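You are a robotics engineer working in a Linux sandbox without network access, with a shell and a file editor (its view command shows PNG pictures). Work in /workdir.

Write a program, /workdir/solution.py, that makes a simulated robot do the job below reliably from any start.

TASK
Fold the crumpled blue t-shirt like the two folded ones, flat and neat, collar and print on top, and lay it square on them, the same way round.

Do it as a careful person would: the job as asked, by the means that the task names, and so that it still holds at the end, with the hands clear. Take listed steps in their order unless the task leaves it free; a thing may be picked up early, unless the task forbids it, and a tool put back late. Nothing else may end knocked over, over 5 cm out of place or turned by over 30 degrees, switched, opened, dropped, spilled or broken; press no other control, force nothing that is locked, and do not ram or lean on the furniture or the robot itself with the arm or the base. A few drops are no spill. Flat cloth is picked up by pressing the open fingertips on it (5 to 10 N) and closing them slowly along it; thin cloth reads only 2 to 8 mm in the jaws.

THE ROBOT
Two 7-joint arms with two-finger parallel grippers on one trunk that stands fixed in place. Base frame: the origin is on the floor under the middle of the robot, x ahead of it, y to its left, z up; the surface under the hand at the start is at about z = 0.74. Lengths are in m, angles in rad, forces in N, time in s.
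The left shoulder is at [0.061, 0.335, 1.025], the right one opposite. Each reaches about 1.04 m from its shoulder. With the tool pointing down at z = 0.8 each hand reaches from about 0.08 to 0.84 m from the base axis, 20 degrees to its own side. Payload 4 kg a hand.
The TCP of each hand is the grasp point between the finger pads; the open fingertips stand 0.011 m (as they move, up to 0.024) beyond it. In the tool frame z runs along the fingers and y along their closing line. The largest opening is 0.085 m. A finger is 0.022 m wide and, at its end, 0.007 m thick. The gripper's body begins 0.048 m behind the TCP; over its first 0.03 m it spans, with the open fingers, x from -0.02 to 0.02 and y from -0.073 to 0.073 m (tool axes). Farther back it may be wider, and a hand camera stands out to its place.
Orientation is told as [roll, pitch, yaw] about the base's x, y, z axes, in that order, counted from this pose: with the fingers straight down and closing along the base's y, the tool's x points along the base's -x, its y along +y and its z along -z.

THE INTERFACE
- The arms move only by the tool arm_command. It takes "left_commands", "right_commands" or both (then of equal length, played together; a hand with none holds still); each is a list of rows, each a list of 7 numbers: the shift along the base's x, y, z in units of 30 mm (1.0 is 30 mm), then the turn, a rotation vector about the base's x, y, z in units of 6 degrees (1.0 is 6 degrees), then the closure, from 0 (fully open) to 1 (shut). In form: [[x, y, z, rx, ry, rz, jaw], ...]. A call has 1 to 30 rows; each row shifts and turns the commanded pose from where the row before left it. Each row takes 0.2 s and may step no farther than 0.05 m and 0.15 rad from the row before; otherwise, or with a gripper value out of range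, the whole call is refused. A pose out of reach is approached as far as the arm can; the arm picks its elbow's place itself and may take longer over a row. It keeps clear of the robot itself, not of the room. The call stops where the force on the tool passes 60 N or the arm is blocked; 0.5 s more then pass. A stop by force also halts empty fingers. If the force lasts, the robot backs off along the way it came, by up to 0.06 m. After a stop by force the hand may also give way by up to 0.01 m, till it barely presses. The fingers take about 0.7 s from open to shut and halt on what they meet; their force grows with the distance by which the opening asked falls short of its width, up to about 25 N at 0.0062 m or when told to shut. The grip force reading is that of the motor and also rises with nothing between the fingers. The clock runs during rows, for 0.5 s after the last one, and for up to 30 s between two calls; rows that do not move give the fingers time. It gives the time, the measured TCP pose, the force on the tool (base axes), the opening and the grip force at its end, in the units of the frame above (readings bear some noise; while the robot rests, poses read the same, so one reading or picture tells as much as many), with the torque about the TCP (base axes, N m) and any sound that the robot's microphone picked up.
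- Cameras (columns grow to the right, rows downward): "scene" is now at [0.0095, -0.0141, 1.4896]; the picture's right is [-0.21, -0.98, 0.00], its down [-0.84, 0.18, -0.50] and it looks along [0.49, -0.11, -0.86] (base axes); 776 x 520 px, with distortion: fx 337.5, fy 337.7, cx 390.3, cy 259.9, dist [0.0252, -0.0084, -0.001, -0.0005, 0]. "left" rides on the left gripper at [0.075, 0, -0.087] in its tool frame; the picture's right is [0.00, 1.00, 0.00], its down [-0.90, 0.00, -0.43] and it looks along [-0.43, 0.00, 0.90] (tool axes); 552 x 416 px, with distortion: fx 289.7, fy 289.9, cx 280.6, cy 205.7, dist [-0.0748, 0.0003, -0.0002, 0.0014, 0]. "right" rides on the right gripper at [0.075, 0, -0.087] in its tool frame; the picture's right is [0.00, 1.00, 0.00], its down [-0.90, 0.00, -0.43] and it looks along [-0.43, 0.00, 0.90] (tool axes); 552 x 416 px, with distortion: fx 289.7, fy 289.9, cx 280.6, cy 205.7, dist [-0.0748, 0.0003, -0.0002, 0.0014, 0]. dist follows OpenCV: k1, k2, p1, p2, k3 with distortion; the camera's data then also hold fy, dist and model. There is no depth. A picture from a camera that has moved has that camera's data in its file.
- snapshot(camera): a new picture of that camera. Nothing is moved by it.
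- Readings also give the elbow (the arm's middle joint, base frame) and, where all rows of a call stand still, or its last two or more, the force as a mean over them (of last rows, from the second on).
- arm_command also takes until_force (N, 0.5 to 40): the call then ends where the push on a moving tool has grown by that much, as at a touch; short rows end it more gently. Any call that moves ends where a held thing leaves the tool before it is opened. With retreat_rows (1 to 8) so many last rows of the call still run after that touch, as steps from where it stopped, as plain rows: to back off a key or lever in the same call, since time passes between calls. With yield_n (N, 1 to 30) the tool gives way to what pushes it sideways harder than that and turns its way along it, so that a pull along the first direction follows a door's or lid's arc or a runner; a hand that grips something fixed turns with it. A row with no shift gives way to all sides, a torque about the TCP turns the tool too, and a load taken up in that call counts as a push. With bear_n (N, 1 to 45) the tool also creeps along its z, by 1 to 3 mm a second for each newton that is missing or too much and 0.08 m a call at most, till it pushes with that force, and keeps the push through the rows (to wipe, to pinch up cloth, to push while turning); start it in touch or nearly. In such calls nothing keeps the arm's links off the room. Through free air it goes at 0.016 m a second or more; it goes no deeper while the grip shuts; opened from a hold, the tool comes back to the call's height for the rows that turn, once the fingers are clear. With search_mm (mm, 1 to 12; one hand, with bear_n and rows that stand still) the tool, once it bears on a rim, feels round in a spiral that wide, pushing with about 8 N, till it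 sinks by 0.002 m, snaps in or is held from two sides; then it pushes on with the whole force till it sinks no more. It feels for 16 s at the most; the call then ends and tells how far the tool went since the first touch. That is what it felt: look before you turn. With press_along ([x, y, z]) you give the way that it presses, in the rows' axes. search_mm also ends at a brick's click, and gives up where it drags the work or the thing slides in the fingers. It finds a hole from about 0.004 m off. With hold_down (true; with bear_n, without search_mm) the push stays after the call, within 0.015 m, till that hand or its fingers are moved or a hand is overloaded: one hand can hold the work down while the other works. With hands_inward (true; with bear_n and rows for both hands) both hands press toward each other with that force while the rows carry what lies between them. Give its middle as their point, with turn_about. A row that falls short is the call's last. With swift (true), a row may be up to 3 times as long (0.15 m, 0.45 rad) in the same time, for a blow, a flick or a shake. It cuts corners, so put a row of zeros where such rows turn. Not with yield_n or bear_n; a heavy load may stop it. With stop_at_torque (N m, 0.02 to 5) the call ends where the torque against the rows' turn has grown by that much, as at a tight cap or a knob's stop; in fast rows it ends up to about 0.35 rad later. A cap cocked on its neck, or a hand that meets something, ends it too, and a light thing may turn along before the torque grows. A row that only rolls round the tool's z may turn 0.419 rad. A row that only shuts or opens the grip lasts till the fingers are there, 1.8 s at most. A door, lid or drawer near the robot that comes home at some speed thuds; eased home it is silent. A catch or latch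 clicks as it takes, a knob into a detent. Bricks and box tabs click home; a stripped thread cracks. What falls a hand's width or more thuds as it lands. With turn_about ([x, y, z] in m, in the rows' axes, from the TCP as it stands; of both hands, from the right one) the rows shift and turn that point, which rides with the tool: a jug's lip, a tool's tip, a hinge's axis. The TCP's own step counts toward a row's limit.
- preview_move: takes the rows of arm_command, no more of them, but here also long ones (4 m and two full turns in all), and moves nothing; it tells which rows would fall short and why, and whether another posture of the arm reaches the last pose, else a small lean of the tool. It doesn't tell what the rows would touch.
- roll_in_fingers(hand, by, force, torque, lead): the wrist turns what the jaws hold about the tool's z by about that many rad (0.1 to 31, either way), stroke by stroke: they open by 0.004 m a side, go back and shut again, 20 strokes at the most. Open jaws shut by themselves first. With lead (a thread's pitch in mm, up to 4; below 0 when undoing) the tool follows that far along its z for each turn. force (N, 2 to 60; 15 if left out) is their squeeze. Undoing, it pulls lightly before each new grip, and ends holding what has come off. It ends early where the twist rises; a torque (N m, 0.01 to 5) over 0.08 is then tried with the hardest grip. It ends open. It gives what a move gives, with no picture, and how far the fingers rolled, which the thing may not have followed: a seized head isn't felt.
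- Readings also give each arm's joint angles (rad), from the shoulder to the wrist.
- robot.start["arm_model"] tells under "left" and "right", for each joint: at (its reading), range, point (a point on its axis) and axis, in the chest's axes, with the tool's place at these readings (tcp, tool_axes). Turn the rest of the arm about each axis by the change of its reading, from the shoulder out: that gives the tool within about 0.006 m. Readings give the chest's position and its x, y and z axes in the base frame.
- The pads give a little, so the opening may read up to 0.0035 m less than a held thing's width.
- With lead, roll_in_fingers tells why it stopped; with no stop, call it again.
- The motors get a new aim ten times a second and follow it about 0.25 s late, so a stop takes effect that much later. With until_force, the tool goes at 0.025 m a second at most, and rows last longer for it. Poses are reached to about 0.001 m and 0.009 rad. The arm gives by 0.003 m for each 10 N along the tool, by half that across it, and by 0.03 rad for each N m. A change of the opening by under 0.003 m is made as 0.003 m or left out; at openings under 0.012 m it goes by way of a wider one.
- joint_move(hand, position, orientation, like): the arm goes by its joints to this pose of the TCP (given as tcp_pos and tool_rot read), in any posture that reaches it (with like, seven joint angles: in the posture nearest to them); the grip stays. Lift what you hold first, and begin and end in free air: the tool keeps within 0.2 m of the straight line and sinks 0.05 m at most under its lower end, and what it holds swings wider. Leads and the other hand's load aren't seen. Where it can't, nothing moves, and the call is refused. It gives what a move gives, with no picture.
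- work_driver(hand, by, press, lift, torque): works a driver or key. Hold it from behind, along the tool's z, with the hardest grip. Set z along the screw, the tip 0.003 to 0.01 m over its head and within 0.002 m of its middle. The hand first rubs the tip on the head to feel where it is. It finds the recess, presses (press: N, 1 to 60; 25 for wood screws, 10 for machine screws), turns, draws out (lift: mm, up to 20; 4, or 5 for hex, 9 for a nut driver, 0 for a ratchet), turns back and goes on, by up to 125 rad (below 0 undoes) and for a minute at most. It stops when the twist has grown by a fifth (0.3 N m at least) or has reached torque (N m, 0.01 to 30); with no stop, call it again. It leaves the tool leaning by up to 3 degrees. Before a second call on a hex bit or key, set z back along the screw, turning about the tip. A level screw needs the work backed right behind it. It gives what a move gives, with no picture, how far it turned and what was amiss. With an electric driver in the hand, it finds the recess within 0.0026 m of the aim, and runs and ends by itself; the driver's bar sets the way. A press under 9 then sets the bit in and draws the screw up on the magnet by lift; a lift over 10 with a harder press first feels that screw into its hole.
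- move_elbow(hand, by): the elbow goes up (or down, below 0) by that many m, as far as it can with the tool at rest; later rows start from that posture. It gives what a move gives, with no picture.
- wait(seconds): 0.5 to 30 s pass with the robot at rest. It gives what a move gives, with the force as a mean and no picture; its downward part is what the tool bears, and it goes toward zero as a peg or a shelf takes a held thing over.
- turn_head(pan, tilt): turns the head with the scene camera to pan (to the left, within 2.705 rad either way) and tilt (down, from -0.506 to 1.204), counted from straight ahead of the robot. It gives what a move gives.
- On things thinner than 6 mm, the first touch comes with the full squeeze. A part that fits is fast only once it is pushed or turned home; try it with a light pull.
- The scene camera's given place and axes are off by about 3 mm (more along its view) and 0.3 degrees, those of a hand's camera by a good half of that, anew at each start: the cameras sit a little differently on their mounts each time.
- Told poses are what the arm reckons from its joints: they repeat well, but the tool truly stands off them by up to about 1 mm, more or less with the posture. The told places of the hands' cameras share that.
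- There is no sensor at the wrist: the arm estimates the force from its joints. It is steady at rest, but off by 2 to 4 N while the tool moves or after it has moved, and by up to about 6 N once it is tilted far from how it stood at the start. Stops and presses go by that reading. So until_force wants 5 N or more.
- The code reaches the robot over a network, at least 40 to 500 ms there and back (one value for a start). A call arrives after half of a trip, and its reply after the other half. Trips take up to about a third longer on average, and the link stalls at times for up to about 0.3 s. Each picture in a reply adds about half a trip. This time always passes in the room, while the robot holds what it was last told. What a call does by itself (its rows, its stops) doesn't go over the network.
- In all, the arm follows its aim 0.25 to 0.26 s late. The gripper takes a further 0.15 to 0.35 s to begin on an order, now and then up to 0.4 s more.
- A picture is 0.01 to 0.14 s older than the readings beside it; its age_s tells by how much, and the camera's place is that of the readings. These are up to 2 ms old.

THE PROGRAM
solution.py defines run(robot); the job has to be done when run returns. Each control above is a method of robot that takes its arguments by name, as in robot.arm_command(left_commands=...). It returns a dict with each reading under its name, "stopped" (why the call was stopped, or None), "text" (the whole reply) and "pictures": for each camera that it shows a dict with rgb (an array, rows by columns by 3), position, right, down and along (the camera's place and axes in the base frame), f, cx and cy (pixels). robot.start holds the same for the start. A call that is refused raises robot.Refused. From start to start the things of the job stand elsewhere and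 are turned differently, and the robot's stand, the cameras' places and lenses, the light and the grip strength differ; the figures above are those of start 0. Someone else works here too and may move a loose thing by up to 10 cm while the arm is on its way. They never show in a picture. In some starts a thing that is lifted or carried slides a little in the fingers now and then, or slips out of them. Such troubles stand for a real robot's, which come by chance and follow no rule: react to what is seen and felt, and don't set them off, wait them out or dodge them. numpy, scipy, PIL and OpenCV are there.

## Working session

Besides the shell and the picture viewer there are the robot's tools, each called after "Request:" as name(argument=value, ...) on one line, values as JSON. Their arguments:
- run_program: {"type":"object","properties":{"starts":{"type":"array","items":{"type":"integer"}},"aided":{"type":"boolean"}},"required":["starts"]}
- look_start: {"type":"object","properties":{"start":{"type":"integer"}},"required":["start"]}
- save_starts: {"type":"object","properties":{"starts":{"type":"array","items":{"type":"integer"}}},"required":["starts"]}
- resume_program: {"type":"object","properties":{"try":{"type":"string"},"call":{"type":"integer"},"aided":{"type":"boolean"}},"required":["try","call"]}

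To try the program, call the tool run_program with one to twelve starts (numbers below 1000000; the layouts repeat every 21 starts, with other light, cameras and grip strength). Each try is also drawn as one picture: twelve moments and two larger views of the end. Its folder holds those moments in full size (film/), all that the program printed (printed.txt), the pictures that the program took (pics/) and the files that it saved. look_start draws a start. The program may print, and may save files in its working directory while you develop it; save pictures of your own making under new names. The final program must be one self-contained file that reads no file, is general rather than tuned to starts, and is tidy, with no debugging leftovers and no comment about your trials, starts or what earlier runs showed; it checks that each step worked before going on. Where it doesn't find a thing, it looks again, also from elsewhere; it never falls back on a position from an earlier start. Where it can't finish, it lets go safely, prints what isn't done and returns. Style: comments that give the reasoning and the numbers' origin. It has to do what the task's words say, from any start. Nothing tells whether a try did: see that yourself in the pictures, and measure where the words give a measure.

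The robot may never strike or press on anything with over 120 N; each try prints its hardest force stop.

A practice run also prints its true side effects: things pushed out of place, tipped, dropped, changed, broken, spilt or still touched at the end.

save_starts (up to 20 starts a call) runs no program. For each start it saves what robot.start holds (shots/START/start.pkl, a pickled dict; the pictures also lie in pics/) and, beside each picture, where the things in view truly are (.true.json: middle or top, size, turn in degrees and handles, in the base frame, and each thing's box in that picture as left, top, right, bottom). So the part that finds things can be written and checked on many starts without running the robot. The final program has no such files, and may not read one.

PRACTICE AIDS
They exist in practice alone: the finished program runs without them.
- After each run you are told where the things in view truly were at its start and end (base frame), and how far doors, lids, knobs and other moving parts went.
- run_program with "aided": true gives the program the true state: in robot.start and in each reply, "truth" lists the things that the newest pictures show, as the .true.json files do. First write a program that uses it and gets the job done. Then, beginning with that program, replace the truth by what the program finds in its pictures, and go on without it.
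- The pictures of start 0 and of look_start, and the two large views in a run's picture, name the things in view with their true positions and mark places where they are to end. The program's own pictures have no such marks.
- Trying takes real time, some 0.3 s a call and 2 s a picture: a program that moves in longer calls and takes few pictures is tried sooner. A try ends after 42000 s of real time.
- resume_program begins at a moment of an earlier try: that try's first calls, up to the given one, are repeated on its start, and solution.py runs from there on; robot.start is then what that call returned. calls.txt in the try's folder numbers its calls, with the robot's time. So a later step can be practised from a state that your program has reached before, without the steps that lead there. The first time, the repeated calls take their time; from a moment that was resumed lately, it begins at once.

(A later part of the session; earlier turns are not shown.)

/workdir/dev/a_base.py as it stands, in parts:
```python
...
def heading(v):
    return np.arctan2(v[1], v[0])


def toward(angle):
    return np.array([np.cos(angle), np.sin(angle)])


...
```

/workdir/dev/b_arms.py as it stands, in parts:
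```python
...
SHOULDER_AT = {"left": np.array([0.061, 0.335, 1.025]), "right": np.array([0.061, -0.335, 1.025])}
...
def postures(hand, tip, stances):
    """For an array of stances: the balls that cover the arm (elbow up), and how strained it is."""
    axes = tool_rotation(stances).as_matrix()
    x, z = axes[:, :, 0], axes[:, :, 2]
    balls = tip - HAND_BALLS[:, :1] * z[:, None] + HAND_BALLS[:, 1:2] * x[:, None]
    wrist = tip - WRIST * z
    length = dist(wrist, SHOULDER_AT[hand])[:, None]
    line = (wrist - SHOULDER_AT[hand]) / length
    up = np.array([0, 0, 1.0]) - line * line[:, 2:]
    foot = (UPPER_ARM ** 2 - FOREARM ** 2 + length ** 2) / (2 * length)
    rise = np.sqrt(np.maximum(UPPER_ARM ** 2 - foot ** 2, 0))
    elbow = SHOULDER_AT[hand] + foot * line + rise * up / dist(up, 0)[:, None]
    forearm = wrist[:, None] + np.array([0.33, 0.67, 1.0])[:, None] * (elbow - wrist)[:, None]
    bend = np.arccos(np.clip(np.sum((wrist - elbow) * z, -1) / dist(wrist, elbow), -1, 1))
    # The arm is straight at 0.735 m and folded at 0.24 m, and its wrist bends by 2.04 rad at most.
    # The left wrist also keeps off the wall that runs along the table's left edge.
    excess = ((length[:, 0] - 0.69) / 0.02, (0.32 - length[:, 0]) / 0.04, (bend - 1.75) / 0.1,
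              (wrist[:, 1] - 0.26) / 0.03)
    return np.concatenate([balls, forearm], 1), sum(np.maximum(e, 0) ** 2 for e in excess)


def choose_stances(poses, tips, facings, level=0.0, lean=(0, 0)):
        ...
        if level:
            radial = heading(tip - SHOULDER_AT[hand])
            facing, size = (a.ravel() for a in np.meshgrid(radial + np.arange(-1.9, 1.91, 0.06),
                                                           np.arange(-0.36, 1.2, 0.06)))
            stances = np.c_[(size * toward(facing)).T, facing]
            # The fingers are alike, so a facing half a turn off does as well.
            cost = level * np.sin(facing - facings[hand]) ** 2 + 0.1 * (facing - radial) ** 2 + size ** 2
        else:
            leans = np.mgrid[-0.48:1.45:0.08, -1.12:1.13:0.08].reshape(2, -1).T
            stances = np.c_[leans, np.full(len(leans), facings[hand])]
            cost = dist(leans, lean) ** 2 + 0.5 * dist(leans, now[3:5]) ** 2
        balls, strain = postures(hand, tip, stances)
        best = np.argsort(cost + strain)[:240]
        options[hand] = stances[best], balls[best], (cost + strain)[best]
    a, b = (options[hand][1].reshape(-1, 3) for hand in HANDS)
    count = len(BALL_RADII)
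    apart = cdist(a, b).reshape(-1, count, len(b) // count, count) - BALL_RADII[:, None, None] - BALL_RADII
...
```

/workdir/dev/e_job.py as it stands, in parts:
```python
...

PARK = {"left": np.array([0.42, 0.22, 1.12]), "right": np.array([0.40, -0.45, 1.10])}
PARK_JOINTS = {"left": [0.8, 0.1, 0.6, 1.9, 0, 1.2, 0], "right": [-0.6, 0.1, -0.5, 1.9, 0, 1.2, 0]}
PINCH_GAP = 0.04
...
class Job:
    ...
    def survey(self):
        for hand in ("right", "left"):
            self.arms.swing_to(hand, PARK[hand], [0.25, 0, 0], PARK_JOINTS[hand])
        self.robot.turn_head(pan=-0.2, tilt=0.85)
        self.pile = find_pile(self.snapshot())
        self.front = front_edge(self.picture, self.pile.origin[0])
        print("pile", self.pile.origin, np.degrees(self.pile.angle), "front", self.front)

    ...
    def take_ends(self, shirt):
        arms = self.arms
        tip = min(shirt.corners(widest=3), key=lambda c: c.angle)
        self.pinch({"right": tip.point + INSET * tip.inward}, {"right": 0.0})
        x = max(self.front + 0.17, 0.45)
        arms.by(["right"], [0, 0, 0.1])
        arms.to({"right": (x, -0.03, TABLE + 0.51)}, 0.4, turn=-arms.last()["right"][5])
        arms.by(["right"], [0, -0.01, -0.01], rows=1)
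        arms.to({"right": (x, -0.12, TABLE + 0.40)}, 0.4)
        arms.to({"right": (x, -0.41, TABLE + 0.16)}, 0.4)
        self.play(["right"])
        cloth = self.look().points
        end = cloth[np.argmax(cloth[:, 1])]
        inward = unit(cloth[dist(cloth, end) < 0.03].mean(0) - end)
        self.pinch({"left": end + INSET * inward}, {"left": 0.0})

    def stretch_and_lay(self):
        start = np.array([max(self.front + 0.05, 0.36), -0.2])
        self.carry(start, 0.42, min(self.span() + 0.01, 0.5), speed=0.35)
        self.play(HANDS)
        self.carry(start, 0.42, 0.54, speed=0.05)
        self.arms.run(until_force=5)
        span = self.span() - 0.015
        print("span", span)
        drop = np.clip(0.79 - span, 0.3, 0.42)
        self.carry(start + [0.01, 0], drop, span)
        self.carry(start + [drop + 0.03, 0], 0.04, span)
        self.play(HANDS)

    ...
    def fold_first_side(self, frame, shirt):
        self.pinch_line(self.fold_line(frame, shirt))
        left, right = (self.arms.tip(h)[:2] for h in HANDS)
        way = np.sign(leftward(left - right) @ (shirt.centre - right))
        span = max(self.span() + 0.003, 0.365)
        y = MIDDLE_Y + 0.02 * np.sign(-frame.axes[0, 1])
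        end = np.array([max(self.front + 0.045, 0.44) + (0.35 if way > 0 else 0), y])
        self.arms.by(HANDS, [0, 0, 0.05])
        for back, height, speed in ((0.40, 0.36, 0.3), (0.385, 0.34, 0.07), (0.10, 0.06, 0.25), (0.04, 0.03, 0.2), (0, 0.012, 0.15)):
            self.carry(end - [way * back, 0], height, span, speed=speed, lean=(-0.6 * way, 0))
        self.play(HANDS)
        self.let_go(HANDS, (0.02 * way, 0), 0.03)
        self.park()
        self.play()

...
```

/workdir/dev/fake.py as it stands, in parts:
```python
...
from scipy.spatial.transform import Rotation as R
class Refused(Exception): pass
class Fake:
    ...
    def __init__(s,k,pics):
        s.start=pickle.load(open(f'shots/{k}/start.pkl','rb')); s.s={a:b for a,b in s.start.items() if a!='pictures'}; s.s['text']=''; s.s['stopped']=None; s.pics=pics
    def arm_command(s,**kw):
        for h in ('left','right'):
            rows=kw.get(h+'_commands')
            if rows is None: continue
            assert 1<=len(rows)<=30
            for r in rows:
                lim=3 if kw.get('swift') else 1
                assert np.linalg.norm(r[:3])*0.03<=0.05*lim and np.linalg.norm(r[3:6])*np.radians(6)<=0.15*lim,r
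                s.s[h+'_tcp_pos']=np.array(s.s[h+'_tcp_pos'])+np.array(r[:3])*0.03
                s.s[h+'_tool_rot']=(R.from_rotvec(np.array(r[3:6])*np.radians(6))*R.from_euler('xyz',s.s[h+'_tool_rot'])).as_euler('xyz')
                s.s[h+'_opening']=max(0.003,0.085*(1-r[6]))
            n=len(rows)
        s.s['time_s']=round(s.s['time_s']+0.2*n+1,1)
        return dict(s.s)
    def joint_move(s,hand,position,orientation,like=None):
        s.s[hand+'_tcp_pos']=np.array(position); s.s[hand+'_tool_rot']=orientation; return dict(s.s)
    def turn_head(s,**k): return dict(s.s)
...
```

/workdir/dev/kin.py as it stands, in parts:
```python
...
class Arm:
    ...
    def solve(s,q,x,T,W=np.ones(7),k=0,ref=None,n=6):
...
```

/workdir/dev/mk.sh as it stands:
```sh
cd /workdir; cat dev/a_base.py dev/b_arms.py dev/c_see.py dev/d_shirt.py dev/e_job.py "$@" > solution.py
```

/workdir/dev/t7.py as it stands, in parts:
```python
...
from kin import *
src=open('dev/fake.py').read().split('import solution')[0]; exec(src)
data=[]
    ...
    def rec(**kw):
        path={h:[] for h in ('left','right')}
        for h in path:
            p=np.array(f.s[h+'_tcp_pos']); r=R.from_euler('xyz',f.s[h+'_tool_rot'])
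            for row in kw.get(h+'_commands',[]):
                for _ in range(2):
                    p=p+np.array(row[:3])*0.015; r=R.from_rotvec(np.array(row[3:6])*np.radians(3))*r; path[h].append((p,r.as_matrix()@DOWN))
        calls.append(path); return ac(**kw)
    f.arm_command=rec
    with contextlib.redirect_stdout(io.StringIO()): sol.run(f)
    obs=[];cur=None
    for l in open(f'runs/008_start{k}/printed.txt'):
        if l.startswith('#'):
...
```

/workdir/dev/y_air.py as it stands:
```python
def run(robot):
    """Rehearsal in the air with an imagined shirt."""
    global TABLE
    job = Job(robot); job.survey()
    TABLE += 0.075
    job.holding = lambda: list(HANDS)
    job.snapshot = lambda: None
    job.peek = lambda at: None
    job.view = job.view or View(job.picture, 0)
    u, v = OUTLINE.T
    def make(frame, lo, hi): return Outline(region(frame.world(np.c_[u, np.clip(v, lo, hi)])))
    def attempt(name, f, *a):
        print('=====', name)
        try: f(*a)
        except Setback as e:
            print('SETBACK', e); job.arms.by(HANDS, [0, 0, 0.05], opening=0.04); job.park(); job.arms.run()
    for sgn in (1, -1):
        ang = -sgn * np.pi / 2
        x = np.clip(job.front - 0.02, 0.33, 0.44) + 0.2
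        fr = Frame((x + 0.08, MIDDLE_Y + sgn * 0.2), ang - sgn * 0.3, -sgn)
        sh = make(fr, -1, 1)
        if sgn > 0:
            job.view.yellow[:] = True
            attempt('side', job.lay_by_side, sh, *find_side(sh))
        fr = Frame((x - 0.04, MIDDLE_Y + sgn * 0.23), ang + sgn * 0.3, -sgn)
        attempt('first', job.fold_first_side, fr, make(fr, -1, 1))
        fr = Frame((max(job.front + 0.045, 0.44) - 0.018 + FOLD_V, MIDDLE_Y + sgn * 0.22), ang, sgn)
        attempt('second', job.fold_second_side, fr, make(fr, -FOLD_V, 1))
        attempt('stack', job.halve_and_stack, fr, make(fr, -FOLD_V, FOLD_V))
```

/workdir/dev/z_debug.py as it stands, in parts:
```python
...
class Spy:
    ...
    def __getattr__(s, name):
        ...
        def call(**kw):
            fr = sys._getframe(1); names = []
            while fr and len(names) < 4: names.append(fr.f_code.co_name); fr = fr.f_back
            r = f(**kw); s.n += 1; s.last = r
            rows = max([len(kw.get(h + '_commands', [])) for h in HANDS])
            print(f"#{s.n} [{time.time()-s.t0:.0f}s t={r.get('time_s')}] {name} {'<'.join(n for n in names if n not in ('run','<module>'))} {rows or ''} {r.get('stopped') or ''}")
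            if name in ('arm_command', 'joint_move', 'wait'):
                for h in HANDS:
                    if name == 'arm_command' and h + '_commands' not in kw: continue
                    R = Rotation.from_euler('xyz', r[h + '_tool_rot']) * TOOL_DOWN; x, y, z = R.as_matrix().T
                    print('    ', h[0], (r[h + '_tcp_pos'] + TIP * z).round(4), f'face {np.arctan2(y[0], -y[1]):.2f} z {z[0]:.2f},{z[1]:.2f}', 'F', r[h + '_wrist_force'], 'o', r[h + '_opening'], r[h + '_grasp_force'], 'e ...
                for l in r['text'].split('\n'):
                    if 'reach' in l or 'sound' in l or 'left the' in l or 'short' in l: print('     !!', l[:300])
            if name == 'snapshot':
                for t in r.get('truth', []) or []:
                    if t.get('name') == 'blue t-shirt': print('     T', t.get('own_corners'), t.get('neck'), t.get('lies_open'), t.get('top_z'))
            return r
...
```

```bash
cd /workdir; python3 - <<'E'
p='dev/b_arms.py'; s=open(p).read()
old=s[s.index("    # The arm is straight at 0.735"):s.index("    return np.concatenate([balls, forearm]")]
new='''    forward = np.sum((elbow - SHOULDER_AT[hand])[:, :2] * toward(heading(line.T)).T, 1)
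    # The arm is straight at 0.735 m and folded at 0.24 m, and its wrist bends by 2.04 rad at most.
    # An upright upper arm or a wrist near the chest lets the elbow swing about, and the left one
    # has to keep off the wall along the table's left edge.
    excess = ((length[:, 0] - 0.69) / 0.02, (0.29 - length[:, 0]) / 0.02, (bend - 1.75) / 0.1,
              (0.15 - forward) / 0.05, (0.32 - wrist[:, 0]) / 0.04, (wrist[:, 1] - 0.26) / 0.03)
'''
s=s.replace(old,new).replace("np.mgrid[-0.48:1.45:0.08, -1.12:1.13:0.08]","np.mgrid[-0.72:1.45:0.08, -1.12:1.13:0.08]")
open(p,'w').write(s)
p='dev/e_job.py'; s=open(p).read()
s=s.replace('''PARK = {"left": np.array([0.42, 0.22, 1.12]), "right": np.array([0.40, -0.45, 1.10])}
PARK_JOINTS = {"left": [0.8, 0.1, 0.6, 1.9, 0, 1.2, 0], "right": [-0.6, 0.1, -0.5, 1.9, 0, 1.2, 0]}''','''PARK = {"left": np.array([0.66, 0.10, 1.04]), "right": np.array([0.66, -0.40, 1.02])}
PARK_STANCE = [0.35, 0, 0]
PARK_JOINTS = {"left": [0.4, 0.5, 0, 1.3, 0, 1.0, 0], "right": [-0.1, 0.5, 0, 1.4, 0, 0.9, 0]}''')
s=s.replace("[0.25, 0, 0]","PARK_STANCE").replace("max(self.front + 0.05, 0.36)","max(self.front + 0.05, 0.42)").replace("max(self.front + 0.17, 0.45)","max(self.front + 0.17, 0.48)")
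open(p,'w').write(s)
p='dev/fake.py'; s=open(p).read()
s=s.replace("class Refused","from kin import Arm,DOWN\nimport os\nP,K=(3,0.2) if os.environ.get('M','3')=='3' else (1,0.03)\nclass Refused")
s=s.replace("s.pics=pics\n","s.pics=pics\n        s.arm={h:Arm(s.start['arm_model'][h]) for h in ('left','right')}\n")
s=s.replace("            assert 1<=len(rows)<=30\n","            assert 1<=len(rows)<=30\n            a=s.arm[h]; half=np.diff(a.rng)[:,0]/2; mid=a.rng.mean(1); log=[]\n")
s=s.replace("                s.s[h+'_tcp_pos']=np.array(s.s[h+'_tcp_pos'])+np.array(r[:3])*0.03\n                s.s[h+'_tool_rot']=(R.from_rotvec(np.array(r[3:6])*np.radians(6))*R.from_euler('xyz',s.s[h+'_tool_rot'])).as_euler('xyz')\n",
'''                for _ in range(2):
                    s.s[h+'_tcp_pos']=np.array(s.s[h+'_tcp_pos'])+np.array(r[:3])*0.015
                    rr=R.from_rotvec(np.array(r[3:6])*np.radians(3))*R.from_euler('xyz',s.s[h+'_tool_rot']); s.s[h+'_tool_rot']=rr.as_euler('xyz')
                    a.q=a.solve(a.q,s.s[h+'_tcp_pos'],rr.as_matrix()@DOWN,k=K,ref=lambda q:-np.sign(q-mid)*np.abs((q-mid)/half)**P/half*9,n=4)
                    x,_,_,pts=a.fk(a.q); log.append((pts[3,1],abs(a.q[1]),np.linalg.norm(x-s.s[h+'_tcp_pos']),np.max((np.abs(a.q-mid)/half)[[0,1,2,4,5,6]]),pts[3,0]))
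                s.s[h+'_elbow']=pts[3]
''')
s=s.replace("            n=len(rows)\n","""            n=len(rows); log=np.array(log); w=[]
            if h=='left' and log[:,0].max()>0.33: w.append(f'elbow y {log[:,0].max():.2f}')
            if log[:,1].min()<0.2: w.append(f'j2 {log[:,1].min():.2f}')
            if log[:,2].max()>0.004: w.append(f'short {log[:,2].max():.3f} row {log[:,2].argmax()//2}')
            if log[:,3].max()>0.85: w.append(f'limit {log[:,3].max():.2f}')
            if log[:,4].min()<0.08: w.append(f'elbow x {log[:,4].min():.2f}')
            if w: print('     WARN',h,*w)
""")
s=s.replace("s.s[hand+'_tool_rot']=orientation; return","s.s[hand+'_tool_rot']=orientation; a=s.arm[hand]; a.q=a.solve(np.array(like,float),np.array(position),R.from_euler('xyz',orientation).as_matrix()@DOWN,n=40); print('q',a.q); return")
open(p,'w').write(s)
E
sh dev/mk.sh dev/y_air.py dev/z_debug.py; for k in 5 18 19 12; do echo "#### $k"; python3 dev/fake.py $k runs/008_start$k/pics/006_scene.png | grep -E '^q|=====|WARN|SETB' | tr '\n' ' ' | sed 's/  */ /g; s/=====/\n/g'; echo; done
```

```text
#### 5
q [-0.176 0.455 -0.048 1.34 -0.03 1. 0.148] q [ 0.522 0.561 0.157 1.101 0.056 1.162 -0.416] 
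 side 
 first WARN right j2 0.17 
 second 
 stack WARN left j2 0.17 elbow x 0.08 
 first 
 second 
 stack WARN left elbow x 0.08 
#### 18
q [-0.176 0.455 -0.048 1.341 -0.03 1. 0.148] q [ 0.522 0.561 0.157 1.102 0.056 1.162 -0.416] 
 side WARN right j2 0.20 WARN right j2 0.09 WARN right j2 0.19 
 first WARN right j2 0.07 
 second 
 stack WARN right j2 0.19 WARN left j2 0.13 
 first WARN right elbow x 0.04 
 second 
 stack WARN left j2 0.09 WARN right j2 0.16 
#### 19
q [-0.176 0.455 -0.048 1.341 -0.03 0.999 0.148] q [ 0.522 0.561 0.157 1.102 0.056 1.162 -0.416] 
 side WARN right j2 0.15 
 first WARN right j2 0.07 
 second 
 stack WARN right j2 0.19 
 first WARN right elbow x 0.04 
 second 
 stack WARN left elbow y 0.34 WARN left elbow y 0.35 WARN right elbow x 0.01 WARN left elbow y 0.37 WARN right limit 0.89 elbow x -0.01 
#### 12
q [-0.176 0.455 -0.048 1.341 -0.03 0.999 0.148] q [ 0.522 0.561 0.157 1.102 0.056 1.162 -0.416] 
 side WARN right j2 0.20 WARN right j2 0.09 WARN right j2 0.19 
 first WARN right j2 0.07 
 second 
 stack WARN right j2 0.19 WARN left j2 0.10 
 first WARN right elbow x 0.04 
 second 
 stack WARN left j2 0.10 WARN right j2 0.17 
```

```bash
cd /workdir; sed -i 's/TABLE += 0.075/TABLE += float(os.environ.get("UP", 0.075))/' dev/y_air.py; sed -i 's/max(self.front + 0.045, 0.44)/max(self.front + 0.045, 0.46)/' dev/e_job.py; sed -i 's/max(job.front + 0.045, 0.44)/max(job.front + 0.045, 0.46)/' dev/y_air.py; sed -i 's/"left": \[0.4, 0.5, 0, 1.3, 0, 1.0, 0\], "right": \[-0.1, 0.5, 0, 1.4, 0, 0.9, 0\]/"left": [0.5, 0.55, 0.1, 1.1, 0, 1.15, -0.4], "right": [-0.15, 0.45, 0, 1.35, 0, 1.0, 0.15]/' dev/e_job.py; sh dev/mk.sh dev/y_air.py dev/z_debug.py; for k in 5 18 19 12; do echo "#### $k"; UP=0 python3 dev/fake.py $k runs/008_start$k/pics/006_scene.png |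 grep -E '=====|WARN|SETB' | tr '\n' ' ' | sed 's/  */ /g; s/=====/\n/g'; echo; done; UP=0 python3 dev/fake.py 18 runs/008_start18/pics/006_scene.png | grep -v '^\s*$' | sed 's/ F \[.*elb/ elb/; s/arm_command //; s/<attempt//' | sed -n '/= stack/,/= first/p' | head -50
```

```text
#### 5

 side 
 first 
 second 
 stack WARN left elbow y 0.35 
 first WARN left elbow y 0.34 short 0.006 row 7 limit 1.00 WARN left short 0.006 row 0 limit 1.00 WARN left elbow y 0.35 
 second WARN left elbow y 0.35 limit 1.00 WARN left limit 1.00 WARN left elbow y 0.36 limit 1.00 
 stack WARN left elbow y 0.33 WARN left elbow y 0.42 limit 1.00 WARN left elbow y 0.43 short 0.005 row 4 limit 1.00 WARN left elbow y 0.49 limit 1.00 WARN left elbow y 0.35 limit 0.95 
#### 18

 side 
 first 
 second 
 stack WARN left j2 0.13 elbow x 0.08 
 first 
 second 
 stack WARN left elbow y 0.33 j2 0.09 
#### 19

 side 
 first 
 second 
 stack 
 first 
 second 
 stack WARN left elbow y 0.34 WARN left elbow y 0.36 WARN right elbow x 0.02 WARN left elbow y 0.38 WARN right limit 0.89 elbow x -0.02 
#### 12

 side 
 first 
 second 
 stack WARN left j2 0.13 elbow x 0.07 
 first 
 second 
 stack WARN left elbow y 0.33 j2 0.09 
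===== stack
strip [ 0.093  0.093  0.093  0.093  0.093 -0.093 -0.093 -0.093 -0.093 -0.093] 4.383946022340274e-16 0.4300000000000008
#14 [3s t=40.0] play<pinch<halve_and_stack 12 
     l [ 0.61  -0.195  0.741] face -0.33 z 0.23,-0.08 elb [0.32 0.04 1.17]
     r [ 0.46  -0.195  0.744] face -0.12 z 0.46,-0.06 elb [ 0.24 -0.11  1.34]
#15 [3s t=43.8] play<halve_and_stack 14 
     l [0.588 0.004 1.03 ] face 0.33 z 0.16,-0.31 elb [0.26 0.25 1.39]
     r [ 0.469 -0.088  1.03 ] face 0.56 z -0.08,0.31 elb [ 0.24 -0.37  1.4 ]
#16 [3s t=46.0] play<halve_and_stack 6 
     l [0.538 0.189 1.03 ] face 1.02 z 0.08,-0.08 elb [0.21 0.28 1.42]
     r [0.505 0.042 1.03 ] face 1.22 z 0.16,0.31 elb [ 0.26 -0.31  1.39]
#17 [3s t=48.2] play<halve_and_stack 6 
     l [0.483 0.336 1.03 ] face 1.69 z -0.08,0.24 elb [0.2  0.26 1.42]
     r [0.548 0.2   1.03 ] face 1.68 z 0.42,0.63 elb [ 0.27 -0.26  1.38]
#18 [4s t=52.0] play<halve_and_stack 14 
     l [0.278 0.239 0.797] face 1.69 z -0.16,0.08 elb [0.18 0.18 1.4 ]
     r [0.342 0.103 0.797] face 1.83 z 0.08,0.53 elb [ 0.3  -0.23  1.35]
     WARN left j2 0.13 elbow x 0.08
#19 [4s t=55.0] play<halve_and_stack 10 
     l [0.66 0.1  1.04] face 0.00 z 0.34,0.00 elb [0.25 0.19 1.38]
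     r [ 0.66 -0.4   1.02] face 0.00 z 0.34,-0.00 elb [ 0.24 -0.42  1.39]
===== first
===== stack
strip [ 0.093  0.093  0.093  0.093  0.093 -0.093 -0.093 -0.093 -0.093 -0.093] -8.383618760849027e-16 0.42999999999999955
#26 [6s t=83.0] play<pinch<halve_and_stack 12 
     l [ 0.46  -0.225  0.741] face -0.03 z 0.24,-0.01 elb [ 0.22 -0.    1.22]
     r [ 0.61  -0.225  0.741] face -0.02 z -0.18,0.00 elb [ 0.41 -0.28  1.25]
#27 [6s t=86.4] play<halve_and_stack 12 
     l [ 0.459 -0.035  1.03 ] face -0.40 z 0.31,-0.08 elb [0.15 0.22 1.42]
     r [ 0.598 -0.089  1.03 ] face -0.40 z -0.00,0.16 elb [ 0.31 -0.26  1.36]
#28 [6s t=88.4] play<halve_and_stack 5 
     l [0.467 0.157 1.03 ] face -0.79 z -0.08,-0.16 elb [0.2  0.3  1.42]
     r [0.577 0.054 1.03 ] face -0.84 z 0.08,0.46 elb [ 0.28 -0.26  1.37]
#29 [6s t=90.4] play<halve_and_stack 5 
     l [0.483 0.336 1.03 ] face -1.16 z -0.08,0.24 elb [0.21 0.31 1.42]
     r [0.548 0.2   1.03 ] face -1.44 z 0.27,0.80 elb [ 0.31 -0.29  1.36]
#30 [7s t=94.2] play<halve_and_stack 14 
     l [0.278 0.239 0.797] face -1.16 z -0.16,0.00 elb [0.22 0.31 1.41]
     r [0.342 0.103 0.797] face -1.24 z 0.07,0.60 elb [ 0.37 -0.29  1.3 ]
     WARN left elbow y 0.33 j2 0.09
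#31 [7s t=97.0] play<halve_and_stack 9 
     l [0.66 0.1  1.04] face 0.00 z 0.34,0.00 elb [0.27 0.25 1.38]
     r [ 0.66 -0.4   1.02] face -0.00 z 0.34,-0.00 elb [ 0.24 -0.39  1.4 ]
```

```bash
cd /workdir; sed -i "s/                s.s\[h+'_elbow'\]=pts\[3\]/                s.s[h+'_elbow']=pts[3]; s.s[h+'_joint angles']=list(a.q)\n                if os.environ.get('V')==h: print('        ',np.round(a.q,2),'w',np.round(pts[5],2),'e',np.round(pts[3],2))/" dev/fake.py; V=left UP=0 python3 dev/fake.py 5 runs/008_start5/pics/006_scene.png | grep -v '^\s*$' | sed 's/ F \[.*elb/ elb/; s/arm_command //; s/<attempt//' | sed -n '/= stack/,/= first/p' | sed -n '17,85p'
```

```text
     r [ 0.54  -0.195  0.746] face 0.06 z 0.66,0.04 elb [ 0.33 -0.17  1.31]
         [ 0.76  1.17  0.13  0.77 -0.05  0.78 -0.27] w [ 0.57 -0.12  1.08] e [0.34 0.07 1.19]
         [ 0.73  1.11  0.09  0.8  -0.07  0.78 -0.23] w [ 0.57 -0.11  1.11] e [0.34 0.08 1.21]
         [ 0.7   1.05  0.05  0.82 -0.09  0.79 -0.2 ] w [ 0.58 -0.09  1.14] e [0.34 0.1  1.23]
         [ 0.67  1.01  0.01  0.83 -0.11  0.8  -0.17] w [ 0.58 -0.08  1.17] e [0.34 0.11 1.25]
         [ 0.63  0.97 -0.02  0.83 -0.14  0.83 -0.14] w [ 0.58 -0.06  1.2 ] e [0.34 0.13 1.26]
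         [ 0.6   0.93 -0.06  0.81 -0.17  0.86 -0.11] w [ 0.58 -0.05  1.22] e [0.34 0.14 1.28]
         [ 0.57  0.9  -0.09  0.79 -0.19  0.89 -0.09] w [ 0.59 -0.03  1.25] e [0.34 0.16 1.29]
         [ 0.54  0.88 -0.12  0.76 -0.22  0.94 -0.07] w [ 0.59 -0.02  1.28] e [0.34 0.17 1.29]
         [ 0.5   0.85 -0.1   0.78 -0.23  0.97 -0.14] w [0.6  0.01 1.29] e [0.34 0.18 1.3 ]
         [ 0.46  0.83 -0.09  0.79 -0.25  1.01 -0.2 ] w [0.61 0.04 1.3 ] e [0.34 0.2  1.31]
         [ 0.41  0.82 -0.07  0.78 -0.25  1.06 -0.27] w [0.62 0.07 1.3 ] e [0.34 0.21 1.31]
         [ 0.37  0.81 -0.05  0.77 -0.26  1.1  -0.34] w [0.63 0.09 1.31] e [0.35 0.22 1.32]
         [ 0.33  0.81 -0.03  0.75 -0.26  1.15 -0.41] w [0.64 0.12 1.32] e [0.35 0.24 1.32]
#15 [4s t=43.4] play<halve_and_stack 13 
     l [ 0.745 -0.005  1.03 ] face 0.05 z 0.31,-0.38 elb [0.35 0.24 1.32]
     r [ 0.617 -0.084  1.03 ] face 0.64 z 0.16,0.24 elb [ 0.31 -0.34  1.37]
         [ 0.3   0.79 -0.    0.77 -0.25  1.16 -0.49] w [0.64 0.14 1.32] e [0.35 0.25 1.32]
         [ 0.28  0.77  0.03  0.79 -0.23  1.16 -0.57] w [0.65 0.17 1.33] e [0.34 0.25 1.33]
         [ 0.26  0.76  0.06  0.81 -0.22  1.16 -0.64] w [0.65 0.19 1.33] e [0.34 0.26 1.33]
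         [ 0.23  0.75  0.09  0.82 -0.21  1.16 -0.72] w [0.65 0.21 1.33] e [0.34 0.27 1.33]
         [ 0.21  0.74  0.12  0.83 -0.2   1.15 -0.79] w [0.65 0.23 1.33] e [0.34 0.28 1.33]
#16 [4s t=45.4] play<halve_and_stack 5 
     l [0.78  0.178 1.03 ] face 0.65 z 0.39,-0.16 elb [0.34 0.28 1.33]
     r [0.717 0.042 1.03 ] face 1.14 z 0.39,0.23 elb [ 0.35 -0.24  1.32]
         [ 0.22  0.75  0.16  0.81 -0.17  1.18 -0.88] w [0.66 0.23 1.34] e [0.34 0.27 1.33]
         [ 0.22  0.77  0.21  0.78 -0.14  1.2  -0.96] w [0.66 0.24 1.34] e [0.35 0.27 1.33]
         [ 0.23  0.78  0.26  0.76 -0.11  1.22 -1.04] w [0.66 0.24 1.34] e [0.35 0.27 1.32]
         [ 0.24  0.79  0.3   0.74 -0.09  1.23 -1.11] w [0.67 0.25 1.34] e [0.35 0.26 1.32]
         [ 0.24  0.81  0.36  0.73 -0.07  1.24 -1.19] w [0.67 0.25 1.33] e [0.36 0.26 1.31]
         [ 0.25  0.83  0.41  0.72 -0.06  1.24 -1.27] w [0.68 0.26 1.33] e [0.36 0.26 1.31]
#17 [4s t=47.6] play<halve_and_stack 6 
     l [0.806 0.335 1.03 ] face 1.20 z 0.39,0.23 elb [0.36 0.26 1.31]
     r [0.824 0.186 1.03 ] face 1.49 z 0.61,0.55 elb [ 0.39 -0.21  1.25]
         [ 0.33  0.71  0.44  1.05 -0.03  0.92 -1.29] w [0.64 0.26 1.3 ] e [0.32 0.25 1.34]
         [ 0.4   0.65  0.49  1.31 -0.02  0.64 -1.33] w [0.6  0.26 1.26] e [0.3  0.24 1.36]
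         [ 0.48  0.61  0.55  1.52 -0.02  0.37 -1.36] w [0.56 0.26 1.22] e [0.28 0.22 1.37]
         [ 0.52  0.6   0.58  1.64 -0.05  0.26 -1.34] w [0.53 0.26 1.2 ] e [0.27 0.22 1.37]
         [ 0.54  0.59  0.6   1.75 -0.1   0.16 -1.32] w [0.51 0.26 1.18] e [0.27 0.21 1.37]
         [ 0.56  0.59  0.59  1.85 -0.14  0.05 -1.28] w [0.49 0.26 1.16] e [0.26 0.21 1.37]
         [ 0.56  0.59  0.56  1.95 -0.19 -0.06 -1.25] w [0.47 0.26 1.14] e [0.26 0.21 1.37]
         [ 0.53  0.59  0.51  2.04 -0.23 -0.17 -1.22] w [0.44 0.26 1.12] e [0.27 0.21 1.37]
         [ 0.5   0.61  0.44  2.13 -0.26 -0.3  -1.2 ] w [0.42 0.26 1.09] e [0.28 0.22 1.37]
         [ 0.46  0.63  0.36  2.21 -0.28 -0.43 -1.2 ] w [0.4  0.26 1.07] e [0.29 0.23 1.36]
         [ 0.41  0.67  0.28  2.29 -0.29 -0.57 -1.2 ] w [0.37 0.26 1.05] e [0.3  0.23 1.35]
         [ 0.39  0.7   0.23  2.34 -0.32 -0.65 -1.19] w [0.36 0.26 1.04] e [0.31 0.23 1.35]
         [ 0.37  0.73  0.17  2.39 -0.34 -0.74 -1.19] w [0.34 0.26 1.03] e [0.32 0.23 1.34]
#18 [4s t=51.2] play<halve_and_stack 13 
     l [0.58  0.308 0.797] face 1.08 z 0.71,0.14 elb [0.32 0.23 1.34]
     r [0.598 0.159 0.797] face 1.63 z 0.44,0.44 elb [ 0.31 -0.14  1.3 ]
         [ 0.34  0.73  0.14  2.38 -0.36 -0.75 -1.16] w [0.34 0.26 1.03] e [0.33 0.24 1.34]
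         [ 0.37  0.61  0.12  2.47 -0.44 -0.73 -1.1 ] w [0.31 0.26 1.06] e [0.29 0.25 1.37]
         [ 0.47  0.36  0.17  2.51 -0.63 -0.55 -0.9 ] w [0.28 0.25 1.12] e [0.2  0.27 1.42]
         [ 0.7   0.3   0.41  2.35 -1.   -0.28 -0.35] w [0.32 0.23 1.15] e [0.16 0.25 1.43]
         [ 0.77  0.29  0.46  2.18 -2.06 -0.22  0.87] w [0.35 0.21 1.19] e [0.15 0.25 1.43]
         [ 0.39  0.29 -0.02  1.98 -2.35 -0.45  1.36] w [0.39 0.19 1.23] e [0.17 0.29 1.43]
         [ 0.16  0.35 -0.35  1.78 -2.44 -0.67  1.66] w [0.43 0.16 1.26] e [0.2  0.31 1.42]
         [-0.    0.47 -0.65  1.57 -2.41 -0.9   1.86] w [0.47 0.14 1.29] e [0.25 0.34 1.4 ]
         [-0.06  0.62 -0.91  1.34 -2.32 -1.16  2.04] w [0.51 0.12 1.32] e [0.3  0.35 1.37]
         [-0.02  0.77 -1.08  1.07 -2.21 -1.4   2.25] w [0.55 0.1  1.35] e [0.35 0.34 1.33]
     WARN left elbow y 0.35
#19 [4s t=54.2] play<halve_and_stack 10 
     l [0.66 0.1  1.04] face 0.00 z 0.34,-0.00 elb [0.35 0.34 1.33]
     r [ 0.66 -0.4   1.02] face -0.00 z 0.34,0.00 elb [ 0.24 -0.36  1.4 ]
===== first
===== stack
strip [ 0.092  0.092  0.092  0.092  0.092 -0.094 -0.094 -0.094 -0.094 -0.094] -8.3842310842486e-16 0.42999999999999955
         [ 0.11  0.88 -1.17  1.16 -2.03 -1.4   1.99] w [0.51 0.02 1.29] e [0.38 0.3  1.3 ]
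         [ 0.3   0.97 -1.08  1.15 -1.98 -1.34  1.83] w [ 0.48 -0.06  1.23] e [0.39 0.24 1.27]
```

```bash
cd /workdir; ls dev; wc -l dev/*.py; cat dev/mk.sh; cat dev/a_base.py dev/b_arms.py
```

```text
a.png
a_base.py
b_arms.py
c_see.py
d_shirt.py
e_job.py
fake.py
kin.pkl
kin.py
lib0.py
lib1.py
load.py
m.jpg
m1.jpg
m2.jpg
mk.sh
mont.py
old_e_job_007.py
p1.py
t1.py
t2.py
t3.py
t4.py
t5.py
t6.py
t7.py
t8.py
t9.py
top.log
tops.py
u.py
x6.py
y_air.py
z_debug.py
   56 dev/a_base.py
  172 dev/b_arms.py
  115 dev/c_see.py
  146 dev/d_shirt.py
  289 dev/e_job.py
   48 dev/fake.py
   27 dev/kin.py
   51 dev/lib0.py
  125 dev/lib1.py
    5 dev/load.py
   11 dev/mont.py
  333 dev/old_e_job_007.py
   72 dev/p1.py
   24 dev/t1.py
   18 dev/t2.py
   20 dev/t3.py
   10 dev/t4.py
   16 dev/t5.py
   21 dev/t6.py
   28 dev/t7.py
   19 dev/t8.py
    6 dev/t9.py
   10 dev/tops.py
   27 dev/u.py
   97 dev/x6.py
   30 dev/y_air.py
   32 dev/z_debug.py
 1808 total
cd /workdir; cat dev/a_base.py dev/b_arms.py dev/c_see.py dev/d_shirt.py dev/e_job.py "$@" > solution.py
"""Folds the crumpled blue t-shirt and lays it on the pile of folded ones."""
import collections
import itertools

import cv2
import numpy as np
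from scipy import ndimage as ndi
from scipy.spatial import cKDTree
from scipy.spatial.distance import cdist
from scipy.spatial.transform import Rotation

HANDS = ("left", "right")
TABLE = 0.74        # height of the table top, as given


# ---------------------------------------------------------------- plane geometry

def unit(v):
    return np.asarray(v, float) / np.linalg.norm(v)


def dist(a, b):
    return np.linalg.norm(np.asarray(a, float) - b, axis=-1)


def heading(v):
    return np.arctan2(v[1], v[0])


def toward(angle):
    return np.array([np.cos(angle), np.sin(angle)])


def wrap(angle):
    return (angle + np.pi) % (2 * np.pi) - np.pi


def leftward(v):
    return np.array([-v[1], v[0]])


def above(xy, height):
    return np.array([xy[0], xy[1], TABLE + height])


def resample(line, step):
    """Points at equal steps along a polyline."""
    line = np.asarray(line, float)
    run = np.r_[0, np.cumsum(dist(line[1:], line[:-1]))]
    at = np.arange(0, run[-1], step)
    return np.stack([np.interp(at, run, line[:, 0]), np.interp(at, run, line[:, 1])], 1)


def other(hand):
    return HANDS[1 - HANDS.index(hand)]


# ---------------------------------------------------------------- the arms

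SHOULDER_AT = {"left": np.array([0.061, 0.335, 1.025]), "right": np.array([0.061, -0.335, 1.025])}
UPPER_ARM, FOREARM = 0.421, 0.314       # link lengths, from robot.start["arm_model"]
TIP = 0.024                             # the shut fingertips stand this far beyond the TCP
WRIST = 0.3095 + TIP                    # from the fingertips to the wrist's centre
JAWS = 0.085                            # largest opening
TOOL_DOWN = Rotation.from_matrix(np.diag([-1.0, 1.0, -1.0]))
# Balls that cover a hand: distance behind the fingertips, offset to the camera's side, radius.
HAND_BALLS = np.array([(0.03, 0, 0.02), (0.09, 0, 0.045), (0.16, 0, 0.045), (0.24, 0, 0.05),
                       (WRIST, 0, 0.055), (0.111, 0.075, 0.025), (0.19, 0.055, 0.04)])
BALL_RADII = np.r_[HAND_BALLS[:, 2], 0.05, 0.05, 0.06]


def tool_rotation(stance):
    """The tool's rotation for a stance [lean x, lean y, facing], or for an array of them.

    The hand starts upright, its camera toward the heading "facing" and its fingers closing across
    that; the fingers then swing toward the lean vector by its length in rad. With the lean along
    the facing both fingertips stay level, so such a hand can pinch on the table.
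    """
    x, y, facing = np.moveaxis(np.asarray(stance, float), -1, 0)
    return (Rotation.from_rotvec(np.stack([y, -x, 0 * x], -1))
            * Rotation.from_rotvec(np.stack([0 * x, 0 * x, facing + np.pi], -1)) * TOOL_DOWN)


def postures(hand, tip, stances):
    """For an array of stances: the balls that cover the arm (elbow up), and how strained it is."""
    axes = tool_rotation(stances).as_matrix()
    x, z = axes[:, :, 0], axes[:, :, 2]
    balls = tip - HAND_BALLS[:, :1] * z[:, None] + HAND_BALLS[:, 1:2] * x[:, None]
    wrist = tip - WRIST * z
    length = dist(wrist, SHOULDER_AT[hand])[:, None]
    line = (wrist - SHOULDER_AT[hand]) / length
    up = np.array([0, 0, 1.0]) - line * line[:, 2:]
    foot = (UPPER_ARM ** 2 - FOREARM ** 2 + length ** 2) / (2 * length)
    rise = np.sqrt(np.maximum(UPPER_ARM ** 2 - foot ** 2, 0))
    elbow = SHOULDER_AT[hand] + foot * line + rise * up / dist(up, 0)[:, None]
    forearm = wrist[:, None] + np.array([0.33, 0.67, 1.0])[:, None] * (elbow - wrist)[:, None]
    bend = np.arccos(np.clip(np.sum((wrist - elbow) * z, -1) / dist(wrist, elbow), -1, 1))
    forward = np.sum((elbow - SHOULDER_AT[hand])[:, :2] * toward(heading(line.T)).T, 1)
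    # The arm is straight at 0.735 m and folded at 0.24 m, and its wrist bends by 2.04 rad at most.
    # An upright upper arm or a wrist near the chest lets the elbow swing about, and the left one
    # has to keep off the wall along the table's left edge.
    excess = ((length[:, 0] - 0.69) / 0.02, (0.29 - length[:, 0]) / 0.02, (bend - 1.75) / 0.1,
              (0.15 - forward) / 0.05, (0.32 - wrist[:, 0]) / 0.04, (wrist[:, 1] - 0.26) / 0.03)
    return np.concatenate([balls, forearm], 1), sum(np.maximum(e, 0) ** 2 for e in excess)


def choose_stances(poses, tips, facings, level=0.0, lean=(0, 0)):
    """Stances for the hands in tips: within reach, clear of each other and little changed.

    With level, a hand leans along its facing, which then is a wish of that weight. Without, it
    keeps the facing given and leans as it needs, by preference as in lean.
    """
    options = {}
    for hand in HANDS:
        now = poses[hand]
        if hand not in tips:
            options[hand] = now[None, 3:6], postures(hand, now[:3], now[None, 3:6])[0], np.zeros(1)
            continue
        tip = np.asarray(tips[hand], float)
        if level:
            radial = heading(tip - SHOULDER_AT[hand])
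            facing, size = (a.ravel() for a in np.meshgrid(radial + np.arange(-1.9, 1.91, 0.06),
                                                           np.arange(-0.36, 1.2, 0.06)))
            stances = np.c_[(size * toward(facing)).T, facing]
            # The fingers are alike, so a facing half a turn off does as well.
            cost = level * np.sin(facing - facings[hand]) ** 2 + 0.1 * (facing - radial) ** 2 + size ** 2
        else:
            leans = np.mgrid[-0.72:1.45:0.08, -1.12:1.13:0.08].reshape(2, -1).T
            stances = np.c_[leans, np.full(len(leans), facings[hand])]
            cost = dist(leans, lean) ** 2 + 0.5 * dist(leans, now[3:5]) ** 2
        balls, strain = postures(hand, tip, stances)
        best = np.argsort(cost + strain)[:240]
        options[hand] = stances[best], balls[best], (cost + strain)[best]
    a, b = (options[hand][1].reshape(-1, 3) for hand in HANDS)
    count = len(BALL_RADII)
    apart = cdist(a, b).reshape(-1, count, len(b) // count, count) - BALL_RADII[:, None, None] - BALL_RADII
    crowding = (np.maximum(0.055 - apart.min((1, 3)), 0) / 0.02) ** 2
    cost = options["left"][2][:, None] + options["right"][2] + crowding
    picks = np.unravel_index(np.argmin(cost), cost.shape)
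    return {hand: options[hand][0][i] for hand, i in zip(HANDS, picks) if hand in tips}


class Arms:
    """Keeps each hand's commanded pose as [fingertips x, y, z, lean x, lean y, facing, opening].

    Moves are queued with to() and by() and then played in as few calls as possible by run().
    """

    def __init__(self, robot):
        self.robot, self.reading = robot, robot.start
        self.pose, self.rotation, self.queue, self.used = {}, {}, [], set()
        for hand in HANDS:
            self.sync(hand, self.opening(hand) if self.opening(hand) > 0.015 else 0.0)

    def opening(self, hand):
        return self.reading[hand + "_opening"]

    def measured(self, hand):
        rotation = Rotation.from_euler("xyz", self.reading[hand + "_tool_rot"]) * TOOL_DOWN
        return self.reading[hand + "_tcp_pos"] + rotation.apply([0, 0, TIP]), rotation

    def sync(self, hand, opening):
        """Takes the measured pose as the commanded one, as the robot does after a stop."""
        tip, rotation = self.measured(hand)
        x, _, z = rotation.as_matrix().T
        lean = np.arccos(np.clip(-z[2], -1, 1)) * toward(heading(z))
        facing = heading(Rotation.from_rotvec([-lean[1], lean[0], 0]).apply(x))
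        self.pose[hand], self.rotation[hand] = np.r_[tip, lean, facing, opening], rotation

    def last(self):
        return self.queue[-1] if self.queue else self.pose

    def tip(self, hand):
        return self.last()[hand][:3].copy()

    def to(self, tips, speed=0.3, rows=None, opening=None, stances=None, turn=0.0, lean=(0, 0)):
        """Queues a straight move of the fingertips, in which the hands' facings change by turn."""
        start = self.last()
        stances = stances or choose_stances(start, tips, {h: start[h][5] + turn for h in tips}, lean=lean)
        goals = {h: np.r_[tips[h], stances[h], start[h][6] if opening is None else opening] for h in tips}
        if rows is None:
            # A row takes 0.2 s; it may turn 0.15 rad, or more if the call is swift (over 0.25 m/s).
            angle = max(dist(goals[h][3:6], start[h][3:6]) for h in tips)
            length = max(dist(goals[h][:3], start[h][:3]) for h in tips) + TIP * angle
            rows = int(np.ceil(max(length / (0.2 * speed), angle / max(0.14, 0.5 * speed), 1)))
        for part in np.arange(1, rows + 1) / rows:
            self.queue.append({h: start[h] + part * (goals.get(h, start[h]) - start[h]) for h in HANDS})
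        self.used |= set(tips)

    def by(self, hands, shift, speed=0.3, rows=None, opening=None):
        """Queues the same shift for these hands, with their stances kept."""
        self.to({h: self.tip(h) + shift for h in hands}, speed, rows, opening,
                {h: self.last()[h][3:6] for h in hands})

    def run(self, **options):
        """Plays the queue. False if the robot stopped or fell short; the rest is then dropped."""
        queue, hands, self.queue, self.used = self.queue, self.used, [], set()
        for first in range(0, len(queue), 30):
            rows = {hand: [] for hand in hands}
            for poses in queue[first:first + 30]:
                for hand in hands:
                    pose, rotation = poses[hand], tool_rotation(poses[hand][3:6])
                    shift = (pose[:3] - rotation.apply([0, 0, TIP])
                             - self.pose[hand][:3] + self.rotation[hand].apply([0, 0, TIP]))
                    turn = (rotation * self.rotation[hand].inv()).as_rotvec()
                    closure = np.clip(1 - pose[6] / JAWS, 0, 1)
                    rows[hand].append(np.r_[shift / 0.03, turn / np.radians(6), closure].round(6).tolist())
                    self.pose[hand], self.rotation[hand] = pose, rotation
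            steps = np.vstack(list(rows.values()))
            swift = dist(steps[:, :3], 0).max() * 0.03 > 0.0495 or dist(steps[:, 3:6], 0).max() > 1.42
            self.reading = self.robot.arm_command(**{h + "_commands": r for h, r in rows.items()},
                                                  **(dict(options, swift=True) if swift else options))
            astray = [h for h in hands
                      if self.reading["stopped"] or dist(self.measured(h)[0], self.pose[h][:3]) > 0.015]
            for hand in astray:
                self.sync(hand, self.pose[hand][6])
            if astray:
                return False
        return True

    def swing_to(self, hand, tip, stance, joints):
        """Goes by the joints to a pose, in the posture nearest to these joint angles."""
        rotation = tool_rotation(stance)
        self.reading = self.robot.joint_move(
            hand=hand, position=(tip - rotation.apply([0, 0, TIP])).tolist(),
            orientation=(rotation * TOOL_DOWN.inv()).as_euler("xyz").tolist(), like=joints)
        self.sync(hand, self.pose[hand][6])
```

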